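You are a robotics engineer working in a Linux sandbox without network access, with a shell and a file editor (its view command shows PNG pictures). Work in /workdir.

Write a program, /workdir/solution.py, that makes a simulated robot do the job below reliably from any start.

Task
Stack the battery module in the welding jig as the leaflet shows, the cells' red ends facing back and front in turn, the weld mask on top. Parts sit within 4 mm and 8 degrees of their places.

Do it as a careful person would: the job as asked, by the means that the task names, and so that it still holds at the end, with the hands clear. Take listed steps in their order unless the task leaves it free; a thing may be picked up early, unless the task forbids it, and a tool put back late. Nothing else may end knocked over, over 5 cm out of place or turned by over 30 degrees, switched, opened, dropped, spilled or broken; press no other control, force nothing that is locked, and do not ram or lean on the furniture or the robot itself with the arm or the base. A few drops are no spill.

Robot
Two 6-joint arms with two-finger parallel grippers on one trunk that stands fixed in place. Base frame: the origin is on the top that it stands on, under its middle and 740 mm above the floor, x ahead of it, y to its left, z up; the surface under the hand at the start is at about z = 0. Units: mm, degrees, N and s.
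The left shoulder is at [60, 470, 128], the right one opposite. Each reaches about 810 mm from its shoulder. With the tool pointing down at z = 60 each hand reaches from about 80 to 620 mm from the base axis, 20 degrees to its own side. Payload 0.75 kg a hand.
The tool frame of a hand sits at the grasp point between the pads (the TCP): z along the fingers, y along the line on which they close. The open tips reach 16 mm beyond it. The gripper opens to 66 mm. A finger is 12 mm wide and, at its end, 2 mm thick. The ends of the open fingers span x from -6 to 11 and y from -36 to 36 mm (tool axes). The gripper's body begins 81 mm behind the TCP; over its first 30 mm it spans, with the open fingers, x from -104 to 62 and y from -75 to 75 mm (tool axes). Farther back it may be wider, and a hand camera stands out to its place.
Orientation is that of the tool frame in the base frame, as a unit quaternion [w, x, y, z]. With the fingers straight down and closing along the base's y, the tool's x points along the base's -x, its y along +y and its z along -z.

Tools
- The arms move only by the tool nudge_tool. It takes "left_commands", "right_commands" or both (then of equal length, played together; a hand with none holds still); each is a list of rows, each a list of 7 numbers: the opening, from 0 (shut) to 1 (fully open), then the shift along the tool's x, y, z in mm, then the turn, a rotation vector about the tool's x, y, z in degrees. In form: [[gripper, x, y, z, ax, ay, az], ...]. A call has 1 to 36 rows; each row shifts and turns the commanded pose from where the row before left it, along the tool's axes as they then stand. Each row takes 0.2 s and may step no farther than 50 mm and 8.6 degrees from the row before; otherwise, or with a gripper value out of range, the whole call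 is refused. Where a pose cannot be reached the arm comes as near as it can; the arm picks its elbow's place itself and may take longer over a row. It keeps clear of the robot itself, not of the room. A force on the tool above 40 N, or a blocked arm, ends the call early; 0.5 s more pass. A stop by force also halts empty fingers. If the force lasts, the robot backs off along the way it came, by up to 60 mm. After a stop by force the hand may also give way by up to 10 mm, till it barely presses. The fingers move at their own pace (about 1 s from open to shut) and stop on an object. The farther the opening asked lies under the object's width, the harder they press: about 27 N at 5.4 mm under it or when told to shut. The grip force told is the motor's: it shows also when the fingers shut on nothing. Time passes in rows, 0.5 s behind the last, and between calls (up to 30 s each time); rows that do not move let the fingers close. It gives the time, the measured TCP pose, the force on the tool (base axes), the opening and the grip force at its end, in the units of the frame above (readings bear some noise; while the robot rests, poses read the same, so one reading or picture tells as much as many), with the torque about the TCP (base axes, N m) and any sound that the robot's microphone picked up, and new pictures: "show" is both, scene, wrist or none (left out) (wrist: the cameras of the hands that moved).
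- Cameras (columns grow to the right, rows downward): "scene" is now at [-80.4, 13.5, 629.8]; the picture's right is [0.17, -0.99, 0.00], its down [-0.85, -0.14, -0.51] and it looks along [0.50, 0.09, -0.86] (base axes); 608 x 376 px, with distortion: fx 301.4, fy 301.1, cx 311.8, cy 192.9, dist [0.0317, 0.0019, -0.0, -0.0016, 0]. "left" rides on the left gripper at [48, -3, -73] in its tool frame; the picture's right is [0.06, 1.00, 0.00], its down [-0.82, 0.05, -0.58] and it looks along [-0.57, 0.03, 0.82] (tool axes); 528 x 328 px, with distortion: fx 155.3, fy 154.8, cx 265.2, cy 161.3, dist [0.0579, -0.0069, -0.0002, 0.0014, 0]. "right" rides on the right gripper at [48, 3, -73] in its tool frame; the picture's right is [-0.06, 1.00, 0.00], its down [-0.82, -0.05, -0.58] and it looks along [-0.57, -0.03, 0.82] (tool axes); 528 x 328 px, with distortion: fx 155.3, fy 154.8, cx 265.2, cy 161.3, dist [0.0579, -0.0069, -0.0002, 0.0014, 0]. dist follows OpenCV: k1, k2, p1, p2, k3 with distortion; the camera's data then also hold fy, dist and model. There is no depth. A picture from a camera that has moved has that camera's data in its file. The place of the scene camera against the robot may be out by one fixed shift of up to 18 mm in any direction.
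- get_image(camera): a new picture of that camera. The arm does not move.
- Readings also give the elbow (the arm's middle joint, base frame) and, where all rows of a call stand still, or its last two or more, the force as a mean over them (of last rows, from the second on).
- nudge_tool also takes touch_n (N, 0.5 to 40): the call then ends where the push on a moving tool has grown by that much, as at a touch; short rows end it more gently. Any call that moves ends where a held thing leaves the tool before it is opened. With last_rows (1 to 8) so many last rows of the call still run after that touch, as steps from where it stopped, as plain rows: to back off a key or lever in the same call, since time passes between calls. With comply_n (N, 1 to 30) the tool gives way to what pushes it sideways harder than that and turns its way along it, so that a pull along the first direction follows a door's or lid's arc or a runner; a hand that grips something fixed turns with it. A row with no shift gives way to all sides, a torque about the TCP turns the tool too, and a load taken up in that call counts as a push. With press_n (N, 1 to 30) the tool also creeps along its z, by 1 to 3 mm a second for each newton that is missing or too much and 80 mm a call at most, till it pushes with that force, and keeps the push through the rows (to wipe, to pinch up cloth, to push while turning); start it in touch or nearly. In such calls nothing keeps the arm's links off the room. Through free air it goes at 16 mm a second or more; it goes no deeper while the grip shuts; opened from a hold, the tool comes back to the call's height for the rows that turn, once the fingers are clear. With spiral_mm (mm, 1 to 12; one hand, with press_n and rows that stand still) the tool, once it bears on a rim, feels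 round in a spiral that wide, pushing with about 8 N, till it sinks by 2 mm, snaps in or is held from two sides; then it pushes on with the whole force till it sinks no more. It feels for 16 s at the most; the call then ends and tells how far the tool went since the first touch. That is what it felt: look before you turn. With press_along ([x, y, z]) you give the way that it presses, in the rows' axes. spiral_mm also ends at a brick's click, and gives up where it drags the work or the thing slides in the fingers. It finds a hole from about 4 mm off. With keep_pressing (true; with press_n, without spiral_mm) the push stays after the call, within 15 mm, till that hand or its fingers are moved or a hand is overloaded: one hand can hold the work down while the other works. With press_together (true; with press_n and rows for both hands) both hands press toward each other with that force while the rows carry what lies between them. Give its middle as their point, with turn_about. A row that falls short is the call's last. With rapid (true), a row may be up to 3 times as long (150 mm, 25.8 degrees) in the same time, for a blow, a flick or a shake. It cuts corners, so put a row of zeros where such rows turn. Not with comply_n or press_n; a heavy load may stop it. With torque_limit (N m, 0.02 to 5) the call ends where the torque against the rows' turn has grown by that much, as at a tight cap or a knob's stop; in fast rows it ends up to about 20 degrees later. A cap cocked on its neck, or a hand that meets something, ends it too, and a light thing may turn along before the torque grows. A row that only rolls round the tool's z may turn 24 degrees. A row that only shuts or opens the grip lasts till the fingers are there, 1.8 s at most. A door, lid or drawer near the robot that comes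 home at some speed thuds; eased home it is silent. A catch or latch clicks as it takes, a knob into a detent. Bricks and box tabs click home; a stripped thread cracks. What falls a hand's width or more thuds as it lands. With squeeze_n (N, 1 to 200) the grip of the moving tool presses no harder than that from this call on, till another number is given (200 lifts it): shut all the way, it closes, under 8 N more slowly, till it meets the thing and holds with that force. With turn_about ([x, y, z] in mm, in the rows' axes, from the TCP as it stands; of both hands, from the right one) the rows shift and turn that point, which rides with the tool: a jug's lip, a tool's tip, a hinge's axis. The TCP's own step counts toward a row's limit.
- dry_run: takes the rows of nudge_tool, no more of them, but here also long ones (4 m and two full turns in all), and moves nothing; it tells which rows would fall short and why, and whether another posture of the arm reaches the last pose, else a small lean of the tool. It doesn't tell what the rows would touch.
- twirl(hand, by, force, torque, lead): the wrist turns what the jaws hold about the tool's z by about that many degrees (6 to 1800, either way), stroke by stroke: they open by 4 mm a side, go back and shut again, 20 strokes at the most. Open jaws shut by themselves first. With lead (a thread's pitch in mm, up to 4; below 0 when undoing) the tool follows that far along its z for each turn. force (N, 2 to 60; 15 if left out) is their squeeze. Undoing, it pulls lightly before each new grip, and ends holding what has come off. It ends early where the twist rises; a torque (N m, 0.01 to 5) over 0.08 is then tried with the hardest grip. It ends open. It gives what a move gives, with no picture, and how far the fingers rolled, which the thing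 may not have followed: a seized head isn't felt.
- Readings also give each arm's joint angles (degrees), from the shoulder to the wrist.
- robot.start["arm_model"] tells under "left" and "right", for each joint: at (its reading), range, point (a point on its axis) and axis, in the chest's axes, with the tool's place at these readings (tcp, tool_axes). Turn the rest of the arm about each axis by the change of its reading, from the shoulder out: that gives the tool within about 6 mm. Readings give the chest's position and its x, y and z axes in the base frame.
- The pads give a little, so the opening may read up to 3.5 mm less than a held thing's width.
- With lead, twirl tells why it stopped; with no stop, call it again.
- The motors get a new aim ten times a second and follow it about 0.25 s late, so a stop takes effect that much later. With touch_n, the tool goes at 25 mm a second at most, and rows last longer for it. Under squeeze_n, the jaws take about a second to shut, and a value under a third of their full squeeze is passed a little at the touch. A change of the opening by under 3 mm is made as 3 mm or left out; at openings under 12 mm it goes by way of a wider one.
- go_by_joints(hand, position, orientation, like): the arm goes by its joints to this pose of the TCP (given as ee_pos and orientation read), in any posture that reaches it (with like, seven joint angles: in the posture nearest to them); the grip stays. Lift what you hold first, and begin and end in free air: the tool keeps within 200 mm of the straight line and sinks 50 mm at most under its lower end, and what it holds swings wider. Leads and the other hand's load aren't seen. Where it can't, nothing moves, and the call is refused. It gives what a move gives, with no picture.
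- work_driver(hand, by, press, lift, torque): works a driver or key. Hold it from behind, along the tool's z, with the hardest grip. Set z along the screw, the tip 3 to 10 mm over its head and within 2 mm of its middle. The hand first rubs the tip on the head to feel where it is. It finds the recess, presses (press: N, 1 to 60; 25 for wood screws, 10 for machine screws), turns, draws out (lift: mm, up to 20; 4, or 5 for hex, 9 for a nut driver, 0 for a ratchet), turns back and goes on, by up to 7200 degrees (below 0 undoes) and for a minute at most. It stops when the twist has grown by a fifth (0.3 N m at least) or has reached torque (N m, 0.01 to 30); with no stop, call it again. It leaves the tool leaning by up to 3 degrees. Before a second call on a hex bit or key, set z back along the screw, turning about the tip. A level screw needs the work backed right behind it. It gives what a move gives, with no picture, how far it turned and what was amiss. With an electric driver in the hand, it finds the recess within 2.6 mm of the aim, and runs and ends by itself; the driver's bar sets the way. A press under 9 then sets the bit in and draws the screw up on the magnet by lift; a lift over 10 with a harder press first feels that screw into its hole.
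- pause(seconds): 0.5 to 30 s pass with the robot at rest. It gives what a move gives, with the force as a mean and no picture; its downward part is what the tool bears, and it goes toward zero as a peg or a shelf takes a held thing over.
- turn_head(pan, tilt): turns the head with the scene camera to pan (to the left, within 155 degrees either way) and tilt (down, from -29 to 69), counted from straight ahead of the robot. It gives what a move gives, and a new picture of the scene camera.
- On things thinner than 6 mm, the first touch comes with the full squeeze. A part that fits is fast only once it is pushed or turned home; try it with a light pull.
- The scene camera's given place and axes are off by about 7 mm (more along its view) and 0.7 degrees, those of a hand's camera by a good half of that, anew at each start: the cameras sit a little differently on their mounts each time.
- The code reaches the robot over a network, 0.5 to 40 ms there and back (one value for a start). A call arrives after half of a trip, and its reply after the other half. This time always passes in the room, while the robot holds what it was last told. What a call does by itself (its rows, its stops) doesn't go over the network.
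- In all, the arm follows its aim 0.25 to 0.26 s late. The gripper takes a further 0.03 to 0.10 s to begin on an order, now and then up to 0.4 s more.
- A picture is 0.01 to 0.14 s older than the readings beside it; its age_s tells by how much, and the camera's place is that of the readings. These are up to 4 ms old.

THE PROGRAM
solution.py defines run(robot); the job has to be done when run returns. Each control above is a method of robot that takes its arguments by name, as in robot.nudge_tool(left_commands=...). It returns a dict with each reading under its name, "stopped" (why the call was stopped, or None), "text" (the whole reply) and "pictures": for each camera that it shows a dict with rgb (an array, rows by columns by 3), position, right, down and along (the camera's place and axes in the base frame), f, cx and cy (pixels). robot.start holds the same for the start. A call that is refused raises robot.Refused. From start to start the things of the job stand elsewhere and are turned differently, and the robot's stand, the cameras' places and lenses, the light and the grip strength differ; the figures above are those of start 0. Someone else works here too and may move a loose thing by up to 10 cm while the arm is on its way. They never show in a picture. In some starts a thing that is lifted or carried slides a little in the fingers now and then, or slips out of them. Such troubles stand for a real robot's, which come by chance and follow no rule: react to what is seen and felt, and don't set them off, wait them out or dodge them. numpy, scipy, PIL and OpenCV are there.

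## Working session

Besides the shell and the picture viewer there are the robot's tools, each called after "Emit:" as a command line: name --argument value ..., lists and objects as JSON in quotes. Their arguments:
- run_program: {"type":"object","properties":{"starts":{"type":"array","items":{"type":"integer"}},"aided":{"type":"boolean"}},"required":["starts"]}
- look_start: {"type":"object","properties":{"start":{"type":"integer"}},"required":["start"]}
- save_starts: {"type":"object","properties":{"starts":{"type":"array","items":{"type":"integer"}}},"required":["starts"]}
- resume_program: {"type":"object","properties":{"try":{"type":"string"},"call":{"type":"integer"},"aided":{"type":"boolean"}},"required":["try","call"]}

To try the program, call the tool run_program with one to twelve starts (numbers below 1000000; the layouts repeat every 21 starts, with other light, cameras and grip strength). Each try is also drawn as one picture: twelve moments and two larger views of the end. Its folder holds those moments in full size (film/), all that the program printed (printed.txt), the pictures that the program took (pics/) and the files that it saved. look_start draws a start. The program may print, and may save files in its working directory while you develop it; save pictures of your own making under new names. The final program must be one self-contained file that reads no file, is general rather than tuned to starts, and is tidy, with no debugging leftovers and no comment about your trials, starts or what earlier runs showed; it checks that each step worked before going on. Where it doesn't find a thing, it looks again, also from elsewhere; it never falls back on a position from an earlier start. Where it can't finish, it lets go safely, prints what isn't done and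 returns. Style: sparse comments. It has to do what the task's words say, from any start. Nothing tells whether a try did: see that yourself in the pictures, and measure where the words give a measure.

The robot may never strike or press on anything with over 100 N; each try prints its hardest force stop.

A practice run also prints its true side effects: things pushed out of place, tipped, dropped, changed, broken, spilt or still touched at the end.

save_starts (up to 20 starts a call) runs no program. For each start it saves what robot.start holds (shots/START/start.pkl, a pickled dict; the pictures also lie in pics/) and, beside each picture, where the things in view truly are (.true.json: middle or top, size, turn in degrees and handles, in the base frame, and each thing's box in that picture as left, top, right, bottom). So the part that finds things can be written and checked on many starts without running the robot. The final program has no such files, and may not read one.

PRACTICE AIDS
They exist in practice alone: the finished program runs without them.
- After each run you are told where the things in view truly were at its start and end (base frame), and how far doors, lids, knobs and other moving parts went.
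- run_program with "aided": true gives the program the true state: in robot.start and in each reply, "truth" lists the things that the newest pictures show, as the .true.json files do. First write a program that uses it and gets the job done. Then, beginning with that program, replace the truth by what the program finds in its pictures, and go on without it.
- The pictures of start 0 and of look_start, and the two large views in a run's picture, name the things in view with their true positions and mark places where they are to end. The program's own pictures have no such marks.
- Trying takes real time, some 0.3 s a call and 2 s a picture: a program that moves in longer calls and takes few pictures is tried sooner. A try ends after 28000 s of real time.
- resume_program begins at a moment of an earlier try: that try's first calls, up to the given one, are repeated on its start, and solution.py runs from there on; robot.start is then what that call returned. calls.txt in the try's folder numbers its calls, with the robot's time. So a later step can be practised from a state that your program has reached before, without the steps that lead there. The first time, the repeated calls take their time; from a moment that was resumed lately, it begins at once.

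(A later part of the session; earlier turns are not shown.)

```bash
cd /workdir; cat src/b_shape.py src/c_view.py
```

```text
# ---------------------------------------------------------------- shapes

ANY, BRIGHT, DARK, WARM, RED = range(5)
CHANNEL = np.array([[0, 0, 0], [.4, .4, .2], [-.4, -.4, -.2], [.7, .4, -1.1], [1.2, -1.2, 0]], np.float32)


class Shape:
    """A rigid model: edge samples and coloured marks to look for, and solid boxes that hide and block."""

    def __init__(self, step=3.0):
        self.step = step
        self.rows, self.solids, self.marks, self.skin = [], [], [], []

    def count(self, n):
        return int(n) + 2

    def line(self, a, b, out=(0, 0, 0), kind=ANY, trim=1.5, step=None, weight=1.0, bevel=0.0):
        a, b = np.array(a, float), np.array(b, float)
        length = norm(b - a)
        t = (b - a) / length
        trim = min(trim, length / 3)
        for s in np.linspace(trim, length - trim, self.count((length - 2 * trim) / (step or self.step))):
            self.rows.append([*(a + s * t), *t, *out, kind, weight, bevel])

    def ring(self, x, y, z, r, kind=ANY, hole=False, n=14, weight=1.0):
        side = -1 if hole else 1
        for a in (np.arange(n) + .5) * 2 * np.pi / n:
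            c, s = np.cos(a), np.sin(a)
            self.rows.append([x + r * c, y + r * s, z, -s, c, 0, side * c, side * s, 0, kind, weight, 0])

    def rect(self, x0, x1, y0, y1, z, kind=ANY, up=0, **kw):
        for x, o in ((x0, -1), (x1, 1)):
            self.line((x, y0, z), (x, y1, z), (o, 0, up), kind, **kw)
        for y, o in ((y0, -1), (y1, 1)):
            self.line((x0, y, z), (x1, y, z), (0, o, up), kind, **kw)

    def rod(self, x, y, z0, z1, r, kind=ANY):
        for z in np.linspace(z0, z1, self.count((z1 - z0) / self.step)):
            for side in (-r, r):
                self.rows.append([x, y, z, 0, 0, 1, 0, 0, 0, kind, 1, side])

    def solid(self, x0, x1, y0, y1, z0, z1):
        self.solids.append([[min(x0, x1), min(y0, y1), z0], [max(x0, x1), max(y0, y1), z1]])

    def block(self, x0, x1, y0, y1, z0, z1, kind=ANY, foot=False, **kw):
        (x0, x1), (y0, y1) = sorted((x0, x1)), sorted((y0, y1))
        self.solid(x0, x1, y0, y1, z0, z1)
        self.rect(x0, x1, y0, y1, z1, kind, 1, **kw)
        if foot:
            self.rect(x0, x1, y0, y1, z0, kind, -1, **kw)
        if z1 - z0 > 8:
            for x, ox in ((x0, -1), (x1, 1)):
                for y, oy in ((y0, -1), (y1, 1)):
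                    self.line((x, y, z0), (x, y, z1), (ox, oy, 0), kind, **kw)

    def mark(self, xs, ys, z, tint, weight):
        """Points that show this tint (or, with a weight below 0, do not)."""
        self.marks += [(x, y, z, tint, weight / (len(xs) * len(ys))) for x in xs for y in ys]

    def paint(self, colour):
        """Covers the first box with patches, seen from its middle; `colour` gives the tint of a place and whether it shows."""
        low, high = np.array(self.solids[0])
        size, self.middle = high - low, (low + high) / 2
        for axis, side in itertools.product(range(3), (-1, 1)):
            normal, counts = side * np.eye(3)[axis], np.where(np.arange(3) == axis, 1, np.ceil(size / 14)).astype(int)
            for cell in np.ndindex(*counts):
                point = ((np.array(cell) + .5) / counts - .5 + normal / 2) * size
                self.skin.append((point, normal * np.prod(size / counts) / size[axis], *colour(*point + self.middle)))

    def resting(self, turn):
        """The pose in which the shape, turned so, lies on the table with its middle over the origin."""
        X = self.corners.reshape(-1, 3) @ rot(turn).T
        return pose(-np.r_[(X.min(0) + X.max(0))[:2] / 2, X[:, 2].min()], rot(turn))

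    def done(self, period=360, grips=(), holds=None, hollow=False, need=.42, swings=(0,), lies=()):
        r = np.array(self.rows, float).reshape(-1, 12)
        self.point, self.along, self.out = r[:, :3], r[:, 3:6], r[:, 6:9]
        self.kind, self.weight, self.radius = r[:, 9].astype(int), r[:, 10], r[:, 11]
        self.boxes = np.array(self.solids, float).reshape(-1, 2, 3)
        self.corners = np.stack([self.boxes[:, list(c), [0, 1, 2]] for c in np.ndindex(2, 2, 2)], 1)
        x, y, self.top = self.boxes[:, 1].max(0, initial=0)
        self.foot = np.array([(a, b, 0) for a in (-x, x) for b in (-y, y)])
        self.rests = [np.eye(4), *map(self.resting, lies)]
        self.period, self.grips, self.holds, self.hollow, self.need, self.swings = period, grips, holds, hollow, need, swings
        return self


def blocked(eye, X, boxes, grow=-0.25):
    """Which of the sight lines from eye to X pass through one of the boxes."""
    if not len(boxes) or not len(X):
        return np.zeros(len(X), bool)
    d = X - eye
    k = (1 / np.where(np.abs(d) < 1e-6, 1e-6, d))[:, None]
    a, b = (boxes[:, 0] - grow - eye) * k, (boxes[:, 1] + grow - eye) * k
    near, far = np.minimum(a, b).max(2), np.maximum(a, b).min(2)
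    return ((near < far) & (far > 0) & (near < 1)).any(1)


# ---------------------------------------------------------------- pictures

class View:
    """One picture; T is the camera's pose as far as it is known."""

    def __init__(self, pic):
        self.f = np.array([pic['f'], pic.get('fy', pic['f'])])
        self.c = np.array([pic['cx'], pic['cy']])
        self.dist = np.array(pic.get('dist', [0] * 5), float)
        self.T = pose(pic['position'], rigid(np.array([pic['right'], pic['down'], pic['along']]).T))
        rgb = np.asarray(pic['rgb'], np.float32)
        self.h, self.w = rgb.shape[:2]
        self.hidden, self.mount, self.width = np.zeros((self.h, self.w), np.uint8), np.eye(4), 0.0
        px = rgb[::3, ::3].reshape(-1, 3)
        level = px.mean(1)
        grey = px[(level > np.percentile(level, 55)) & (level < 240) & (np.ptp(px, axis=1) < .3 * level)]
        self.rgb = rgb * (160 / np.maximum(np.median(grey if len(grey) > 50 else px, axis=0), 20)).astype(np.float32)
        smooth = cv2.GaussianBlur(self.rgb, (0, 0), .6)
        self.gx = cv2.Scharr(smooth, -1, 1, 0) / 32
        self.gy = cv2.Scharr(smooth, -1, 0, 1) / 32
        self.tints = None

    def project(self, X):
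        z = np.maximum(X[..., 2], 1e-3)
        x, y = np.clip(X[..., 0] / z, -2.4, 2.4), np.clip(X[..., 1] / z, -2.4, 2.4)
        k1, k2, p1, p2, k3 = self.dist
        r = x * x + y * y
        s = np.minimum(r, 5.0)
        g = 1 + s * (k1 + s * (k2 + s * k3))
        return np.stack([x * g + 2 * p1 * x * y + p2 * (r + 2 * x * x),
                         y * g + p1 * (r + 2 * y * y) + 2 * p2 * x * y], -1) * self.f + self.c

    def pixels(self, X):
        return self.project(apply(inv(self.T), X))

    def rays(self, uv):
        uv = np.asarray(uv, float).reshape(-1, 2)
        d = np.c_[(uv - self.c) / self.f, np.ones(len(uv))]
        for _ in range(12):
            d[:, :2] += .85 * (uv - self.project(d)) / self.f
        return d @ self.T[:3, :3].T

    def on_level(self, uv, z):
        d = self.rays(uv)
        return self.T[:3, 3] + d * ((z - self.T[2, 3]) / np.minimum(d[:, 2], -1e-3))[:, None]

    def between_fingers(self, C):
        X = apply(self.mount, C)
        return (np.abs(X[:, 1]) < self.width / 2 + .9) & (X[:, 2] < 8)

    def inside(self, uv, in_front=False):
        u, v = uv[..., 0], uv[..., 1]
        ok = (u > 3) & (v > 3) & (u < self.w - 4) & (v < self.h - 4)
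        return ok & (in_front | (self.hidden[np.where(ok, v + .5, 0).astype(int), np.where(ok, u + .5, 0).astype(int)] == 0))

    @staticmethod
    def sample(image, uv):
        m = np.ascontiguousarray(uv.reshape(len(uv), -1, 2), np.float32)
        out = cv2.remap(image, m, None, cv2.INTER_LINEAR, borderMode=cv2.BORDER_REPLICATE)
        return out.reshape(uv.shape[:-1] + image.shape[2:])

    def tint(self, name):
        """How much each pixel shows of a tint, from 0 to 1."""
        if self.tints is None:
            r, g, b = cv2.split(cv2.GaussianBlur(self.rgb, (0, 0), .6))
            grey, green = (r + g + b) / 3, (g - b) / (np.abs(r - b) + 3)
            warm = ramp((r - b) / (r + 25), .17, .33)
            level = cv2.medianBlur(np.clip(grey, 0, 255).astype(np.uint8), 11).astype(np.float32)
            rough = cv2.GaussianBlur(np.abs(grey - level) / (level + 30), (0, 0), 1.2)
            calm = max(np.percentile(rough, 30), .004)
            self.tints = {
                'blue': ramp((b - r) / (b + 25), .12, .3), 'yellow': warm * ramp(green, .52, .64),
                'orange': warm * ramp(green, .62, .52) * ramp(green, .06, .18), 'red': warm * ramp(green, .24, .1),
                'dark': ramp(np.maximum(r, b), 115, 80), 'busy': ramp(rough, 2.5 * calm, 2.5 * calm + .025)}
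        return self.tints[name]


class Edges:
    """The edge samples of a shape that a view shows when the shape has pose T in the camera's frame."""

    def __init__(self, view, shape, T, others=(), idx=None):
        self.view = view
        eye = inv(T)[:3, 3]
        sight = eye - shape.point
        side = np.cross(shape.along, sight)
        side /= norm(side, 1)[:, None] + 1e-9
        side *= np.sign((side * shape.out).sum(1) + 1e-6 * shape.radius + 1e-9)[:, None]
        crease = ((shape.out * sight > 0).sum(1) > 1) & (np.abs(shape.out).sum(1) > 1.9)
        out = np.where(crease[:, None], shape.out * .71, side)
        X = shape.point + (out - shape.out) * np.abs(shape.radius)[:, None]
        C = apply(T, X)
        uv = view.project(C)
        if idx is None:
            idx = np.flatnonzero((C[:, 2] > 8) & view.inside(uv, view.between_fingers(C)))
            if not shape.hollow:
                idx = idx[~blocked(eye, (X + .9 * shape.out * shape.radius[:, None])[idx], shape.boxes)]
            for other, To in others:
                back = inv(To)
                idx = idx[~blocked(back[:3, 3], apply(back, C[idx]), other.boxes, .3)]
        X, C, uv, out = X[idx], C[idx], uv[idx], out[idx]
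        D = np.stack([(view.project(C + .05 * T[:3, i]) - uv) / .05 for i in range(3)], -1)
        t = np.einsum('nij,nj->ni', D, shape.along[idx])
        stretch = norm(t, 1) + 1e-9
        n = np.c_[t[:, 1], -t[:, 0]] / stretch[:, None]
        n *= np.where(np.einsum('ni,nij,nj->n', n, D, out) < 0, -1, 1)[:, None]
        self.kind = np.where(crease[idx], ANY, shape.kind[idx])
        self.weight = shape.weight[idx] * np.minimum(1, stretch * shape.step / 2.5) * np.where(crease[idx], .4, 1)
        self.J2 = np.concatenate([D, np.cross(X[:, None], D) * RAD], 2)
        self.J = np.einsum('ni,nij->nj', n, self.J2)
        self.idx, self.X, self.uv, self.n = idx, X, uv, n

    def response(self, uv, keep=slice(None)):
        """Strength of the expected edge at uv (samples by places by 2)."""
        n, kind = self.n[keep].astype(np.float32), self.kind[keep]
        gx, gy = View.sample(self.view.gx, uv), View.sample(self.view.gy, uv)
        nx, ny = n[:, 0, None, None], n[:, 1, None, None]
        across, beside = gx * nx + gy * ny, gx * ny - gy * nx
        w = CHANNEL[kind][:, None]
        free = (kind == ANY)[:, None]
        a = np.where(free, np.sqrt((across ** 2).mean(2)), -(across * w).sum(2))
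        b = np.where(free, np.sqrt((beside ** 2).mean(2)), np.abs((beside * w).sum(2)))
        return np.maximum(a, 0), b

    def match(self, reach):
        """Offset along each normal to the likeliest edge, and how sure it is."""
        s = np.arange(-np.ceil(reach.max() + 1), np.ceil(reach.max() + 1) + .1, .5)
        a, b = self.response(self.uv[:, None] + s[None, :, None] * self.n[:, None])
        a = cv2.GaussianBlur(a.astype(np.float32), (5, 1), .8)
        mid = a[:, 1:-1]
        good = np.maximum(mid - .8 * b[:, 1:-1] - 1, 0)
        sure = good / (good + 4) * ((mid > a[:, :-2]) & (mid >= a[:, 2:]))
        k = (sure * np.exp(-2 * (s[1:-1] / reach[:, None]) ** 2)).argmax(1)
        i = np.arange(len(k))
        lo, top, hi = a[i, k], a[i, k + 1], a[i, k + 2]
        d = s[k + 1] + .25 * np.clip((hi - lo) / np.maximum(2 * top - lo - hi, 1e-6), -1, 1)
        return d, sure[i, k] * (np.abs(d) < reach)


def seeds(view, shape, guess, prior, others=(), count=4):
    """The best poses on a grid over the prior, with their scores."""
    e = Edges(view, shape, guess, others)
    if len(e.uv) < 8:
        return []
    keep = np.unique(np.linspace(0, len(e.uv) - 1, 220).astype(int))
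    L = np.linalg.cholesky(prior + 1e-8 * np.eye(6))
    _, sv, V = np.linalg.svd((e.J2[keep] @ L).reshape(-1, 6) / np.sqrt(len(keep)), full_matrices=False)
    pitch = 1.3
    while np.prod(2 * np.floor(2.8 * sv / pitch) + 1) > 8000:
        pitch *= 1.1
    axes = [np.arange(-m, m + 1) * pitch / s for m, s in zip(np.floor(2.8 * sv / pitch), np.maximum(sv, 1e-6))]
    grid = np.stack(np.meshgrid(*axes, indexing='ij'), -1).reshape(-1, 6)
    grid = grid[norm(grid, 1) < 3.3]
    x = grid @ V @ L.T
    shift = np.moveaxis(e.J2[keep] @ x.T, 1, 2).astype(np.float32)
    a, b = e.response(e.uv[keep, None] + shift, keep)
    good = np.maximum(a - .8 * b - 1, 0)
    score = e.weight[keep] @ (good / (good + 4)) / e.weight[keep].sum() - .004 * (grid ** 2).sum(1)
    found = []
    while len(found) < count and score.max() > -1:
        k = score.argmax()
        found.append((score[k], guess @ twist(x[k])))
        score[np.sqrt(((shift - shift[:, k:k + 1]) ** 2).sum(2).mean(0)) < 2.2 * pitch] = -1
    return found


class Fit:
    """Pose T of a shape in the camera's frame, refined on its edges from a guess with covariance `prior`."""

    def __init__(self, view, shape, guess, prior, others=(), wide=True):
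        self.view, self.shape, self.guess, self.others = view, shape, guess, others
        self.prior = prior + 1e-8 * np.eye(6)
        self.T, self.cov, self.score, self.seen = guess, self.prior, 0.0, 0.0
        starts = [T for _, T in seeds(view, shape, guess, prior, others)] if wide else [guess]
        tried = [t for t in map(self.refine, starts) if t]
        if tried:
            _, self.T, self.cov, self.score, self.seen, self.edges, self.offset = max(tried, key=lambda t: t[0])

    def evidence(self):
        return (self.score - .25) * self.seen

    def refine(self, T):
        info = np.linalg.inv(self.prior)
        for reach in (4.0, 3.0, 2.2, 1.8, 1.5, 1.5):
            e = Edges(self.view, self.shape, T, self.others, None if reach in (4.0, 1.8) else idx)
            idx = e.idx
            if len(idx) < 8:
                return None
            d, sure = e.match(np.full(len(idx), reach))
            x0, x = untwist(inv(self.guess) @ T), np.zeros(6)
            for _ in range(3):
                w = e.weight * sure / (1 + ((d - e.J @ x) / (.3 * reach)) ** 2)
                w *= min(1, 150 / (w.sum() + 1e-6)) / .7 ** 2
                H = e.J.T @ (e.J * w[:, None]) + info
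                x = np.linalg.solve(H, e.J.T @ (w * d) - info @ x0)
            T = T @ twist(x)
        r = d - e.J @ x
        seen = e.weight.sum()
        score = (e.weight * sure * np.exp(-.5 * (r / .6) ** 2)).sum() / seen
        return score - .003 * (x0 @ info @ x0), T, np.linalg.inv(H), score, seen, e, np.where(sure > .2, r, np.nan)


def hunt(view, shape, guesses, prior, others=(), merit=lambda fit: fit.score * min(1, fit.seen / 30)):
    """The best fit around any of several guesses."""
    found = sorted((s for T in guesses for s in seeds(view, shape, T, prior, others, 2)), key=lambda s: -s[0])
    fits = [Fit(view, shape, T, prior, others, wide=False) for _, T in found[:8]]
    return max(fits, key=merit, default=None)


def likeness(view, marks, T):
    """How well the colours agree with the marks of a shape at pose T: 1 at best."""
    uv = view.pixels(apply(T, [m[:3] for m in marks]))
    shown = [(m[4], View.sample(view.tint(m[3]), p[None])[0]) for m, p, ok in zip(marks, uv, view.inside(uv)) if ok]
    return sum(w * tint for w, tint in shown) / max(sum(w for w, _ in shown if w > 0), .1)


def coverage(view, maps, shape, p, R):
    """For many poses of a shape's middle: the solid angle over which its skin's colours are borne out, and the whole."""
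    point, normal, tint, shows = (np.array(column) for column in zip(*shape.skin))
    turns = (view.T[:3, :3].T @ R).transpose(0, 2, 1)
    C = point @ turns + apply(inv(view.T), p)[:, None]
    area = np.maximum(-(normal @ turns * C).sum(2), 0) / norm(C, 2) ** 3
    uv = view.project(C)
    agree = sum(View.sample(maps[name], uv) * (tint == name) for name in maps) * np.where(shows, 1, -1)
    return (area * agree).sum(1), area.sum(1)


def tumble(views, masks, shape, count=3000):
    """The pose, in any attitude, in which a shape's skin best covers its colours within the masks, and its score."""
    random, main = np.random.default_rng(0), shape.skin[0][2]
    maps = [{name: cv2.GaussianBlur((2 * view.tint(name) - 1) * mask, (0, 0), 1.5) * np.pad(np.ones((view.h - 2, view.w - 2)), 1)
             for name in {patch[2] for patch in shape.skin}} for view, mask in zip(views, masks)]
    flips = np.array([np.diag(d) for d in ((1, 1, 1), (-1, -1, 1), (1, -1, -1), (-1, 1, -1))])

    def scores(p, R):
        return sum(np.array(coverage(view, m, shape, p, R)) for view, m in zip(views, maps))

    spots = np.argwhere(maps[0][main] > .5)[:, ::-1]
    if len(spots) < 40:
        return 0.0, np.eye(4)
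    p = views[0].on_level(random.choice(spots, count), random.uniform(0, 80, count))
    R = Rotation.from_quat(random.normal(size=(count, 4))).as_matrix()
    for size in np.geomspace(25, .7, 18):
        p[:, 2] = np.maximum(p[:, 2], np.abs(R[:, 2]) @ (shape.middle - shape.boxes[0, 0]))
        best = np.argsort(-scores(p, R)[0])[:count // 10].repeat(10)
        step = random.normal(size=(count, 6)) * size * (np.arange(count) % 10 > 0)[:, None]
        flip = flips[random.integers(4, size=count) * (np.arange(count) % 10 > 7)]
        p, R = p[best] + .6 * step[:, :3], R[best] @ flip @ Rotation.from_rotvec(step[:, 3:] * RAD).as_matrix()
    agree, whole = scores(p[:1].repeat(4, 0), R[0] @ flips)
    k = np.argmax(agree / whole + .001 * (R[0] @ flips)[:, 2, 2])
    return agree[k] / whole[k], pose(p[0], R[0] @ flips[k]) @ pose(-shape.middle)


def sweep(view, marks, area, yaws, free=1, count=1, pitch=3.0):
    """Poses on the table, in the area (x0, x1, y0, y1), at which the colours agree best with the marks, with their scores."""
    pad = int(max(np.hypot(*m[:2]) for m in marks) / pitch) + 2
    xs, ys = (np.arange(a - pad * pitch, b + (pad + 1) * pitch, pitch) for a, b in (area[:2], area[2:]))
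    nx, ny = len(xs) - 2 * pad, len(ys) - 2 * pad
    layers = {}
    for z in {m[2] for m in marks}:
        C = apply(inv(view.T), np.stack(np.meshgrid(xs, ys, [z], indexing='ij'), -1)[:, :, 0])
        uv = view.project(C)
        shown = view.inside(uv) & (C[..., 2] > 10)
        for tint in {m[3] for m in marks if m[2] == z}:
            layers[z, tint] = View.sample(view.tint(tint) * free, uv) * shown
    best, turn = np.full((nx, ny), -9, np.float32), np.zeros((nx, ny))
    for yaw in yaws:
        total = np.zeros((nx, ny), np.float32)
        shifts = np.round(apply(pose(yaw=yaw), [m[:3] for m in marks])[:, :2] / pitch).astype(int) + pad
        for (i, j), (_, _, z, tint, weight) in zip(shifts, marks):
            total += np.float32(weight) * layers[z, tint][i:i + nx, j:j + ny]
        turn[total > best] = yaw
        best = np.maximum(best, total)
    found, r, full = [], int(30 / pitch), sum(m[4] for m in marks if m[4] > 0)
    for _ in range(count):
        i, j = np.unravel_index(best.argmax(), best.shape)
        found.append((float(best[i, j]) / full, pose([xs[i + pad], ys[j + pad], 0], yaw=turn[i, j])))
        best[max(i - r, 0):i + r + 1, max(j - r, 0):j + r + 1] = -9
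    return found
```

```bash
cd /workdir; cat src/d_models.py; cat dev/x_drop.py dev/x_par.py dev/hook.py
```

```text
# ---------------------------------------------------------------- the things of the job
# Each is modelled as it lies in the jig: x to the back, y to the left, z up from its underside.

PITCH, PIN_Y, STUD_X = 32.3, 113.05, 18.0
FLOOR, WALL_TOP, POST_TOP, PIN_TOP = 12.0, 70.6, 120.0, 160.0
TABLE_HALF = 605.0
BAYS = PITCH * np.arange(2.5, -3, -1)
SLOTS = PITCH * np.arange(2, -3, -1)
TRAY_SPOTS = [(x, y) for x in (-52, 52) for y in (-62, 0, 62)]
RACK_SPOTS = [(0, y) for y in (-72, -36, 0, 36, 72)]
DOWN = np.diag([-1.0, 1, -1])
TIPS = np.array([5, 0, 16.0])
PADS = pose(TIPS - [0, 0, 4])


class Grip:
    """A way to hold a shape: the tool's pose T in its frame, and the fingers' openings.

    A skew grip, for tight spots, comes in rolled and turned, at the pose `approach`, and lets the closing fingers turn the part.
    A rescue grip is for a part that has fallen over."""

    def __init__(self, T, cost, thick, gap, release, roll=0, yaw=0, rescue=False):
        tips = pose(apply(T, TIPS))
        self.T, self.approach = T, tips @ pose(R=rot([0, 0, yaw]) @ T[:3, :3] @ rot([roll, 0, 0])) @ pose(-TIPS)
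        self.skew, self.rescue, self.lean = np.hypot(roll, yaw), rescue, tilt_of(T @ pose(R=DOWN))
        self.cost, self.rise = cost + abs(roll) / 3 + abs(yaw) / 6, 12 if self.skew else 30
        self.thick, self.least, self.gap, self.release = thick, max(thick - 4.5, .6), gap, release

    def way_in(self, T):
        """For a part at pose T: the tool's pose, and the direction it comes from in the base and in the part's frame."""
        if not self.rescue:
            return flat(T) @ self.approach, UP, UP
        tool = T @ self.approach
        up = unit(UP - tool[2, 1] * tool[:3, 1])
        return tool, up, up @ T[:3, :3]


def grips(closing, tips, leans, spots=(0,), cost=0, **details):
    return [Grip(pose([0, spot, tips + 5 * abs(np.sin(lean * RAD))], rot([0, 0, closing + flip]) @ rot([0, -lean, 0]) @ DOWN) @ pose(-TIPS),
                 cost + abs(lean) / 8 + abs(spot) / 20, **details) for lean in leans for flip in (0, 180) for spot in spots]


def rescue_grips(closing, spots, beyond, cost=0, **details):
    """Grips from all round a closing axis (0 for x, 1 for y, 2 for z), with the fingertips so far beyond a spot."""
    y = np.eye(3)[closing]
    z = np.roll(y, 1)
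    ways = []
    for angle, flip, spot, reach in itertools.product(range(0, 360, 15), (0, 180), spots, beyond):
        T = pose(spot, rot(angle * y) @ np.c_[np.cross(y, z), y, z] @ rot([0, 0, flip])) @ pose(reach * UP - TIPS)
        lean = tilt_of(T @ pose(R=DOWN))
        ways.append(Grip(T, cost + min(lean / 30, 3) ** 2 - (reach - max(beyond)) / 3, rescue=True, **details))
    return ways


def link_grips():
    along, across = dict(thick=10, gap=24, release=16), dict(thick=14.8, gap=26, release=20, cost=4)
    ways = grips(0, 5, range(-30, 31, 10), **along) + grips(90, 7, range(-30, 31, 10), **across)
    for roll, yaw in itertools.product(range(-21, 22, 7), range(-30, 31, 10)):
        if roll or yaw:
            skew = dict(leans=range(-35, 56, 5), roll=roll, yaw=yaw)
            ways += grips(0, 5 + abs(roll) / 6, **along, **skew) + grips(90, 7 + abs(roll) / 22, **across, **skew)
    ways += rescue_grips(1, [(0, 0, 9), (0, 0, 11)], (0, 2), **along) + rescue_grips(0, [(0, 0, 7.5)], (0, 2), **across)
    ways += rescue_grips(2, [(0, 0, 7.5)], (0, 2), **across) + rescue_grips(1, [(0, 0, 1)], (4, 7), 2, thick=48, gap=60, release=56)
    return sorted(ways, key=lambda grip: grip.cost)


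LINK_GRIPS = link_grips()


def jig_shape():
    s = Shape()
    inner, slot, groove, post = 28.9, 2.25, 33.8, 96.3
    s.block(-54.4, 54.4, -150, 150, 0, FLOOR, step=5, bevel=.8)
    for e in (-1, 1):
        s.block(-40, 40, e * post, e * 125.5, FLOOR, POST_TOP, step=4, bevel=.8)
        s.rod(0, e * PIN_Y, POST_TOP + 3, PIN_TOP - 7, 3.95, DARK)
        s.solid(-2.8, 2.8, e * PIN_Y - 2.8, e * PIN_Y + 2.8, POST_TOP, PIN_TOP)
        s.line((e * 40, -post, WALL_TOP), (e * 40, post, WALL_TOP), (e, 0, 1), step=4)
        s.solid(e * groove, e * 40, -post, post, FLOOR, WALL_TOP)
        s.line((-inner, e * post, FLOOR), (inner, e * post, FLOOR), (0, e, 0), BRIGHT, step=4)
        for y0, y1 in zip([*(SLOTS + slot), -post], [post, *(SLOTS - slot)]):
            s.solid(e * inner, e * 40, y0, y1, FLOOR, WALL_TOP)
            s.line((e * inner, y0, WALL_TOP), (e * inner, y1, WALL_TOP), (-e, 0, 1))
        for y in SLOTS:
            for o in (-1, 1):
                a = (e * inner, y + o * slot, WALL_TOP)
                s.line(a, (e * groove, *a[1:]), (0, -o, 0), BRIGHT, trim=1.2)
                s.line(a, (*a[:2], FLOOR + 8), (0, -o, 0), BRIGHT, step=5)
            s.line((e * groove, y - slot, WALL_TOP), (e * groove, y + slot, WALL_TOP), (-e, 0, 0), BRIGHT)
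    return s.done()


def plate_shape():
    s = Shape(2.5)
    s.solid(-33, 33, -1.5, 1.5, 0, 102)
    for e in (-1, 1):
        for o in (-1, 1):
            s.line((e * 33, o * 1.5, 0), (e * 33, o * 1.5, 102), (e, o, 0), bevel=.5)
            s.line((-33, o * 1.5, 51 + 51 * e), (33, o * 1.5, 51 + 51 * e), (0, o, e), bevel=.5)
            s.line((e * 33, -.3, 51 + 51 * o), (e * 33, .3, 51 + 51 * o), (e, 0, o), WARM if o < 0 else ANY, weight=6)
    s.paint(lambda x, y, z: ('yellow', True))
    openings = dict(leans=(0, 10, 20, -10), thick=3, gap=20, release=13)
    ways = grips(0, 69, **openings) + grips(0, 80, cost=3, **openings)
    ways += rescue_grips(1, [(0, 0, 96)], (6, 14, 24), thick=3, gap=14, release=13)
    return s.done(period=180, need=.36, grips=ways)


def cell_shape():
    s = Shape()
    s.block(-28, 28, -13.8, 13.8, 0, 108.6, foot=True, bevel=2, trim=3)
    s.rect(10, 26.1, -11.75, 11.75, 108.8, RED)
    for x in (-STUD_X, STUD_X):
        s.ring(x, 0, 113.2, 6.6, BRIGHT, n=18)
        s.solid(x - 2.2, x + 2.2, -2.2, 2.2, 108, 120)
    s.ring(0, 0, 109, 4.1, BRIGHT, n=10)
    s.paint(lambda x, y, z: ('blue', True) if z < 80 or abs(y) > 13 else ('red', True) if x > 10 else ('blue', False))
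    openings = dict(leans=(0, 10, 18), spots=(-1.5, 1.5), thick=56, gap=66, release=66)
    ways = [g for tips, cost in ((77, 0), (83, 2), (90, 4)) for g in grips(90, tips, cost=cost, **openings)]
    spots = [(0, 0, 65), (0, 0, 85)]
    ways += rescue_grips(0, spots, (3, 9), thick=56, gap=66, release=66) + rescue_grips(1, spots, (3, 12), thick=27.6, gap=42, release=38)
    return s.done(grips=ways, lies=[(90, 0, 0), (0, 90, 0)])


def carrier_shape():
    s = Shape()
    s.solid(-30, 30, -124.6, 124.6, 0, 3)
    s.rect(-30, 30, -124.6, 124.6, 3, WARM, step=5)
    s.block(-5.1, 5.1, -102, 102, 3, 12.8, step=6)
    for e in (-1, 1):
        s.ring(0, e * PIN_Y, 3, 4.2, WARM, True, 10)
        s.ring(-STUD_X, e * PIN_Y, 4, 6.7, WARM, True, 12)
        s.block(8.5, 28.1, e * 103.7, e * 122.5, 3, 7.6, DARK if e > 0 else RED)
        s.mark((14, 22), (e * 109, e * 117), 7, 'dark' if e > 0 else 'red', .15)
        for y in BAYS:
            s.ring(e * STUD_X, y, 3, 8.25, WARM, True)
    for k, y in enumerate(SLOTS):
        e = 1 if k % 2 else -1
        s.block(e * 5.1, e * 29.3, y - 1.1, y + 1.1, 3, 9.2)
    s.mark((-22, 0, 22), (-97, *SLOTS, 97), 4, 'orange', .7)
    s.mark((-39, 39), np.linspace(-110, 110, 6), 3, 'orange', -.5)
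    s.mark((-15, 15), (-134, 134), 3, 'orange', -.3)
    return s.done(swings=(-8, 8), grips=grips(90, 5.5, (0, 10, 20, 28, -10, -20), (-14, 14), thick=10.2, gap=24, release=16.5))


def mask_shape():
    s = Shape()
    s.solid(-29.2, 29.2, -124.6, 124.6, 16.4, 20.4)
    s.rect(-29.2, 29.2, -124.6, 124.6, 20.4, WARM, step=5)
    s.block(-6.7, 6.7, -29.5, 29.5, 20.4, 43.5, DARK, bevel=2)
    for e in (-1, 1):
        s.ring(0, e * PIN_Y, 20.4, 3.9, WARM, True, 10)
        s.solid(e * 12, e * 24, -87, 87, 0, 16.4)
        for y in BAYS:
            s.ring(e * STUD_X, y, 20.4, 4.05, WARM, True, 10)
    s.mark((-22, 0, 22), (-117, -97, -65, 65, 97, 117), 20.4, 'yellow', .8)
    s.mark([0], (-20, 0, 20), 40, 'dark', .2)
    s.mark((-39, 39), np.linspace(-110, 110, 6), 20.4, 'yellow', -.5)
    s.mark((-15, 15), (-134, 134), 20.4, 'yellow', -.3)
    ways = grips(90, 26, (0, 10, 20, 28, -10, -20), (0, -12, 12), thick=13.4, gap=36, release=26)
    return s.done(period=180, need=.38, swings=(-8, 8), grips=ways)


def link_shape(knob=None):
    s = Shape(1.5)
    s.solid(-7.4, 7.4, -24, 24, 0, 2)
    s.rect(-7.4, 7.4, -24, 24, 1.8, trim=1)
    s.rect(-6.8, 6.8, -23.4, 23.4, 0, trim=1)
    s.block(-7.4, 7.4, -5, 5, 2, 15, {'dark': DARK, 'red': RED, None: ANY}[knob], trim=1, bevel=.5)
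    for e in (-1, 1):
        s.ring(0, e * PITCH / 2, 1.8, 4.25, hole=True)
        s.ring(0, e * PITCH / 2, .2, 4.25, hole=True)
    if knob:
        s.mark((-5, 5), (-21, -11, 11, 21), 2, 'orange', .7)
        s.mark((-3, 3), [0], 12, knob, .5)
        s.mark((-22, 22), (-16, 16), 2, 'orange', -.8)
        s.mark([0], (-36, 36), 2, 'orange', -.4)
    else:
        s.mark((-4, 4), (-19, -10, 10, 19), 2, 'busy', .7)
        s.mark((-4, 4), [0], 10, 'busy', .3)
        s.mark((-26, 26), (-20, 0, 20), 2, 'busy', -.5)
        s.mark((-6, 6), (-50, -38, 38, 50), 2, 'busy', -.7)
        s.mark([0], (-10, 0, 10), 4, 'orange', -1)
    return s.done(period=180, need=.3, grips=LINK_GRIPS, lies=[(0, 90, 0), (0, 180, 0), (145.6, 0, 0)])


def tray_shape():
    s = Shape(5)
    s.block(-92, 92, -92, 92, 0, 20, DARK, foot=True, bevel=1)
    s.mark((-85, 0, 85), (-85, 85), 18, 'dark', .3)
    s.mark((-102, 102), (-70, 0, 70), 10, 'dark', -.2)
    s.mark((-70, 0, 70), (-102, 102), 10, 'dark', -.2)
    for x, y in TRAY_SPOTS:
        s.mark((x - 18, x + 18), [y], 45, 'blue', .08)
        s.mark((x + 13, x + 23), (y - 9, y + 9), 113, 'red', .1)
    return s.done(holds=('cell', TRAY_SPOTS, 5))


def rack_shape():
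    s = Shape(4)
    s.block(-40, 40, -92, 92, 0, 30, DARK, foot=True, bevel=.5)
    s.mark((-36, 36), (-86, -54, -18, 18, 54, 86), 12, 'dark', .3)
    s.mark((-50, 50), (-70, 0, 70), 5, 'dark', -.2)
    s.mark((-25, 25), (-102, 102), 5, 'dark', -.2)
    for x, y in RACK_SPOTS:
        s.mark((-28, 0, 28), [y], 103, 'yellow', .1)
        s.mark((-28, 28), [y], 40, 'yellow', .06)
        s.mark((-42, 42), [y], 112, 'yellow', -.05)
    return s.done(period=180, holds=('plate', RACK_SPOTS, 6))


def leaflet_shape():
    s = Shape(10)
    s.line((0, -211.5, 5), (0, 211.5, 5), (-1, 0, 0), BRIGHT)
    s.line((151.5, -211.5, 266), (151.5, 211.5, 266), (0, 0, 1), BRIGHT)
    for e in (-1, 1):
        s.line((0, e * 211.5, 5), (151.5, e * 211.5, 266), (0, e, 0), BRIGHT)
    for z in range(0, 280, 20):
        s.solid(.577 * z - 4, 220, -220, 220, z, z + 20)
    return s.done(hollow=True)


def table_shape():
    """The table from the middle of its back edge, with the wall behind it and limits to both sides."""
    s = Shape(12)
    s.solid(-15, 200, -900, 900, 0, 900)
    for e in (-1, 1):
        s.line((0, e * 260, 0), (0, e * 590, 0), (1, 0, 0), BRIGHT)
        s.line((0, e * TABLE_HALF, 0), (-380, e * TABLE_HALF, 0), (0, e, 0), BRIGHT)
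        s.solid(-900, 0, e * (TABLE_HALF + 130), e * 900, 0, 900)
    return s.done(hollow=True)


def stand_shape():
    s = Shape()
    drums = [(0, 0, 49, 38), (0, 0, 32, 100)] + [(60, y, r, z) for y in (-470, 470) for r, z in ((110, 12), (66, 80), (50, 160))]
    for x, y, r, z in drums:
        for a, b in ((r, .42 * r), (.42 * r, r), (.76 * r, .76 * r)):
            s.solid(x - a, x + a, y - b, y + b, 0, z)
    for z in range(100, 500, 80):
        s.solid(-.2 * z - 10, 36 - .2 * z, -18, 18, z, z + 80)
    for y in (-470, 470):
        s.solid(-150, 60, y - 55, y + 55, 0, 80)
    return s.done()


SHAPES = {'jig': jig_shape(), 'plate': plate_shape(), 'cell': cell_shape(), 'carrier': carrier_shape(), 'mask': mask_shape(),
          'link': link_shape(), 'black link': link_shape('dark'), 'red link': link_shape('red'),
          'tray': tray_shape(), 'rack': rack_shape(), 'leaflet': leaflet_shape(), 'table': table_shape(), 'stand': stand_shape()}
def drop(job, arm, rng, tilt, shift, up):
    a = rng.uniform(0, 2 * np.pi); T = arm.tool(); p = apply(T, TIPS)
    for k in range(20):
        G = pose(p + [*rng.uniform(-shift, shift, 2), rng.uniform(*up)], rot(np.array([np.cos(a), np.sin(a), 0]) * rng.uniform(*tilt) * (1 - k / 20))) @ pose(-p) @ T
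        a += 1
        if arm.joints_for(G, arm.q) is not None and Room(job.world).clearance(G, job.balls(arm)) > 5 and not job.cramped(arm, arm.joints_for(G, arm.q)): break
    job.drive(arm, G)
    note('DROP', arm.held.kind, untwist(job.world.where(arm.held)))
    arm.set_opening(min(66, arm.width + 10)); arm.set_opening(0)
    t = Trouble('dropped'); job.recover(t)

def rescue(job, t, place):
    pending = None
    for _ in range(8):
        try:
            if pending: job.recover(pending); pending = None
            if t.lost: job.refind(t)
            if t.lost: note('RESULT lost', t.kind); return
            note('STATE', t.kind, untwist(job.world.where(t)), tilt_of(job.world.where(t)))
            if upright(job.world.where(t)): note('RESULT upright', t.kind); return
            job.bring([t], place)
        except Trouble as e:
            note('TROUBLE', e); pending = e
    note('RESULT failed', t.kind)

def real_run(robot):
    job = Job(robot); job.survey(); w = job.world; job.todo = job.steps()
    rng = np.random.default_rng(int(robot.start['left_ee_pos'][0] * 10) + SEED)
    for kind in KINDS:
        checkpoint(job)
        try:
            ways = sorted(((x, t) for t in w.known() if t.kind == kind and not t.handled for x in job.takes(t, w.where(t))[:1]), key=lambda x: x[0][0])
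            if not ways: continue
            (_, arm, grip), t = ways[0]
            job.pick(arm, t, grip)
            drop(job, arm, rng, *{'cell': ((0, 25), 20, (0, 25)), 'plate': ((0, 12), 15, (0, 25))}.get(kind, ((35, 75), 10, (30, 60))))
            checkpoint(job)
            rescue(job, t, next(p for k, p in job.todo if k == kind))
        except Trouble as e:
            note('TROUBLE outer', e); job.recover(e)
    job.withdraw()
SEED=0;KINDS=['cell','link','cell','black link','link','cell','red link']
import pickle, time, traceback, os
np.set_printoptions(precision=1, suppress=True, linewidth=200)
CALLS, NOTES, FITS, ARMS = [], [], [], []
def note(*a):
    s = f'{len(CALLS)} ' + ' '.join(f'{x:.2f}' if isinstance(x, (float, np.floating)) else str(x) for x in a)
    NOTES.append(s)
def note_fit(view, thing, fit):
    d = untwist(inv(fit.guess) @ fit.T)
    r = dict(call=view.call, cam=getattr(view.source, 'hand', 'scene'), kind=thing.kind, held=bool(thing.holder), score=fit.score, seen=fit.seen, T=fit.T, guess=fit.guess,
             prior=fit.prior, cov=fit.cov, C=view.T.copy(), width=view.width, mount=view.mount, others=[(next(k for k, v in SHAPES.items() if v is s), T) for s, T in fit.others],
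             hidden=np.packbits(view.hidden))
    if hasattr(fit, 'edges'): r.update(uv=fit.edges.uv.astype('float32'), offset=fit.offset.astype('float32'))
    FITS.append(r)
    note('  fit', len(FITS) - 1, thing.kind, 'held' if thing.holder else '', fit.score, int(fit.seen), d, 'chi', float(np.sqrt(d @ np.linalg.solve(fit.prior, d))))
def note_arm(arm):
    ARMS.append(dict(call=len(CALLS), hand=arm.hand, q=arm.q.copy(), command=np.array(arm.command), side=arm.side.copy(), band=arm.band.copy(), tool=arm.tool()))
import io
class Saver(pickle.Pickler):
    def persistent_id(self, o):
        if isinstance(o, type) and globals().get(o.__name__) is o: return ('cls', o.__name__)
        if isinstance(o, Shape): return ('shape', next(k for k, v in SHAPES.items() if v is o))
        if isinstance(o, Grip): return ('grip', next((k, v.grips.index(o)) for k, v in SHAPES.items() if o in v.grips))
        if isinstance(o, Recorder) or type(o).__name__ == 'Fake': return ('robot', 0)
def checkpoint(job):
    f = io.BytesIO(); Saver(f).dump(job); STATES[len(CALLS)] = f.getvalue(); note('checkpoint', len(job.todo))
def restore(data, robot):
    class Loader(pickle.Unpickler):
        def persistent_load(self, p): return globals()[p[1]] if p[0] == 'cls' else SHAPES[p[1]] if p[0] == 'shape' else SHAPES[p[1][0]].grips[p[1][1]] if p[0] == 'grip' else robot
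    return Loader(io.BytesIO(data)).load()
STATES = {}
class Recorder:
    def __init__(self, robot):
        self.inner, self.start, self.Refused = robot, robot.start, robot.Refused
    def __getattr__(self, name):
        f = getattr(self.inner, name)
        def call(**k):
            r = f(**k)
            d = {a: b for a, b in r.items() if a not in ('pictures',)}
            d['pictures'] = {c: {a: b for a, b in p.items() if a != 'rgb'} for c, p in r.get('pictures', {}).items()}
            CALLS.append((name, k, d))
            if r.get('stopped'): note('STOPPED', r['stopped'])
            return r
        return call
def dev_run(robot, main):
    t = time.time(); c = time.process_time()
    try:
        main(Recorder(robot))
    except Exception:
        note(traceback.format_exc()); print(traceback.format_exc()[-120:])
    print('calls', len(CALLS), 'wall', int(time.time() - t), 'cpu', int(time.process_time() - c))
    open('notes.txt', 'w').write('\n'.join(NOTES) + '\n')
    start = dict(robot.start); start['pictures'] = {c: {a: b for a, b in p.items() if a != 'rgb'} for c, p in start.get('pictures', {}).items()}
    pickle.dump(dict(calls=CALLS, fits=FITS, arms=ARMS, start=start, states=STATES), open('log.pkl', 'wb'))
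```

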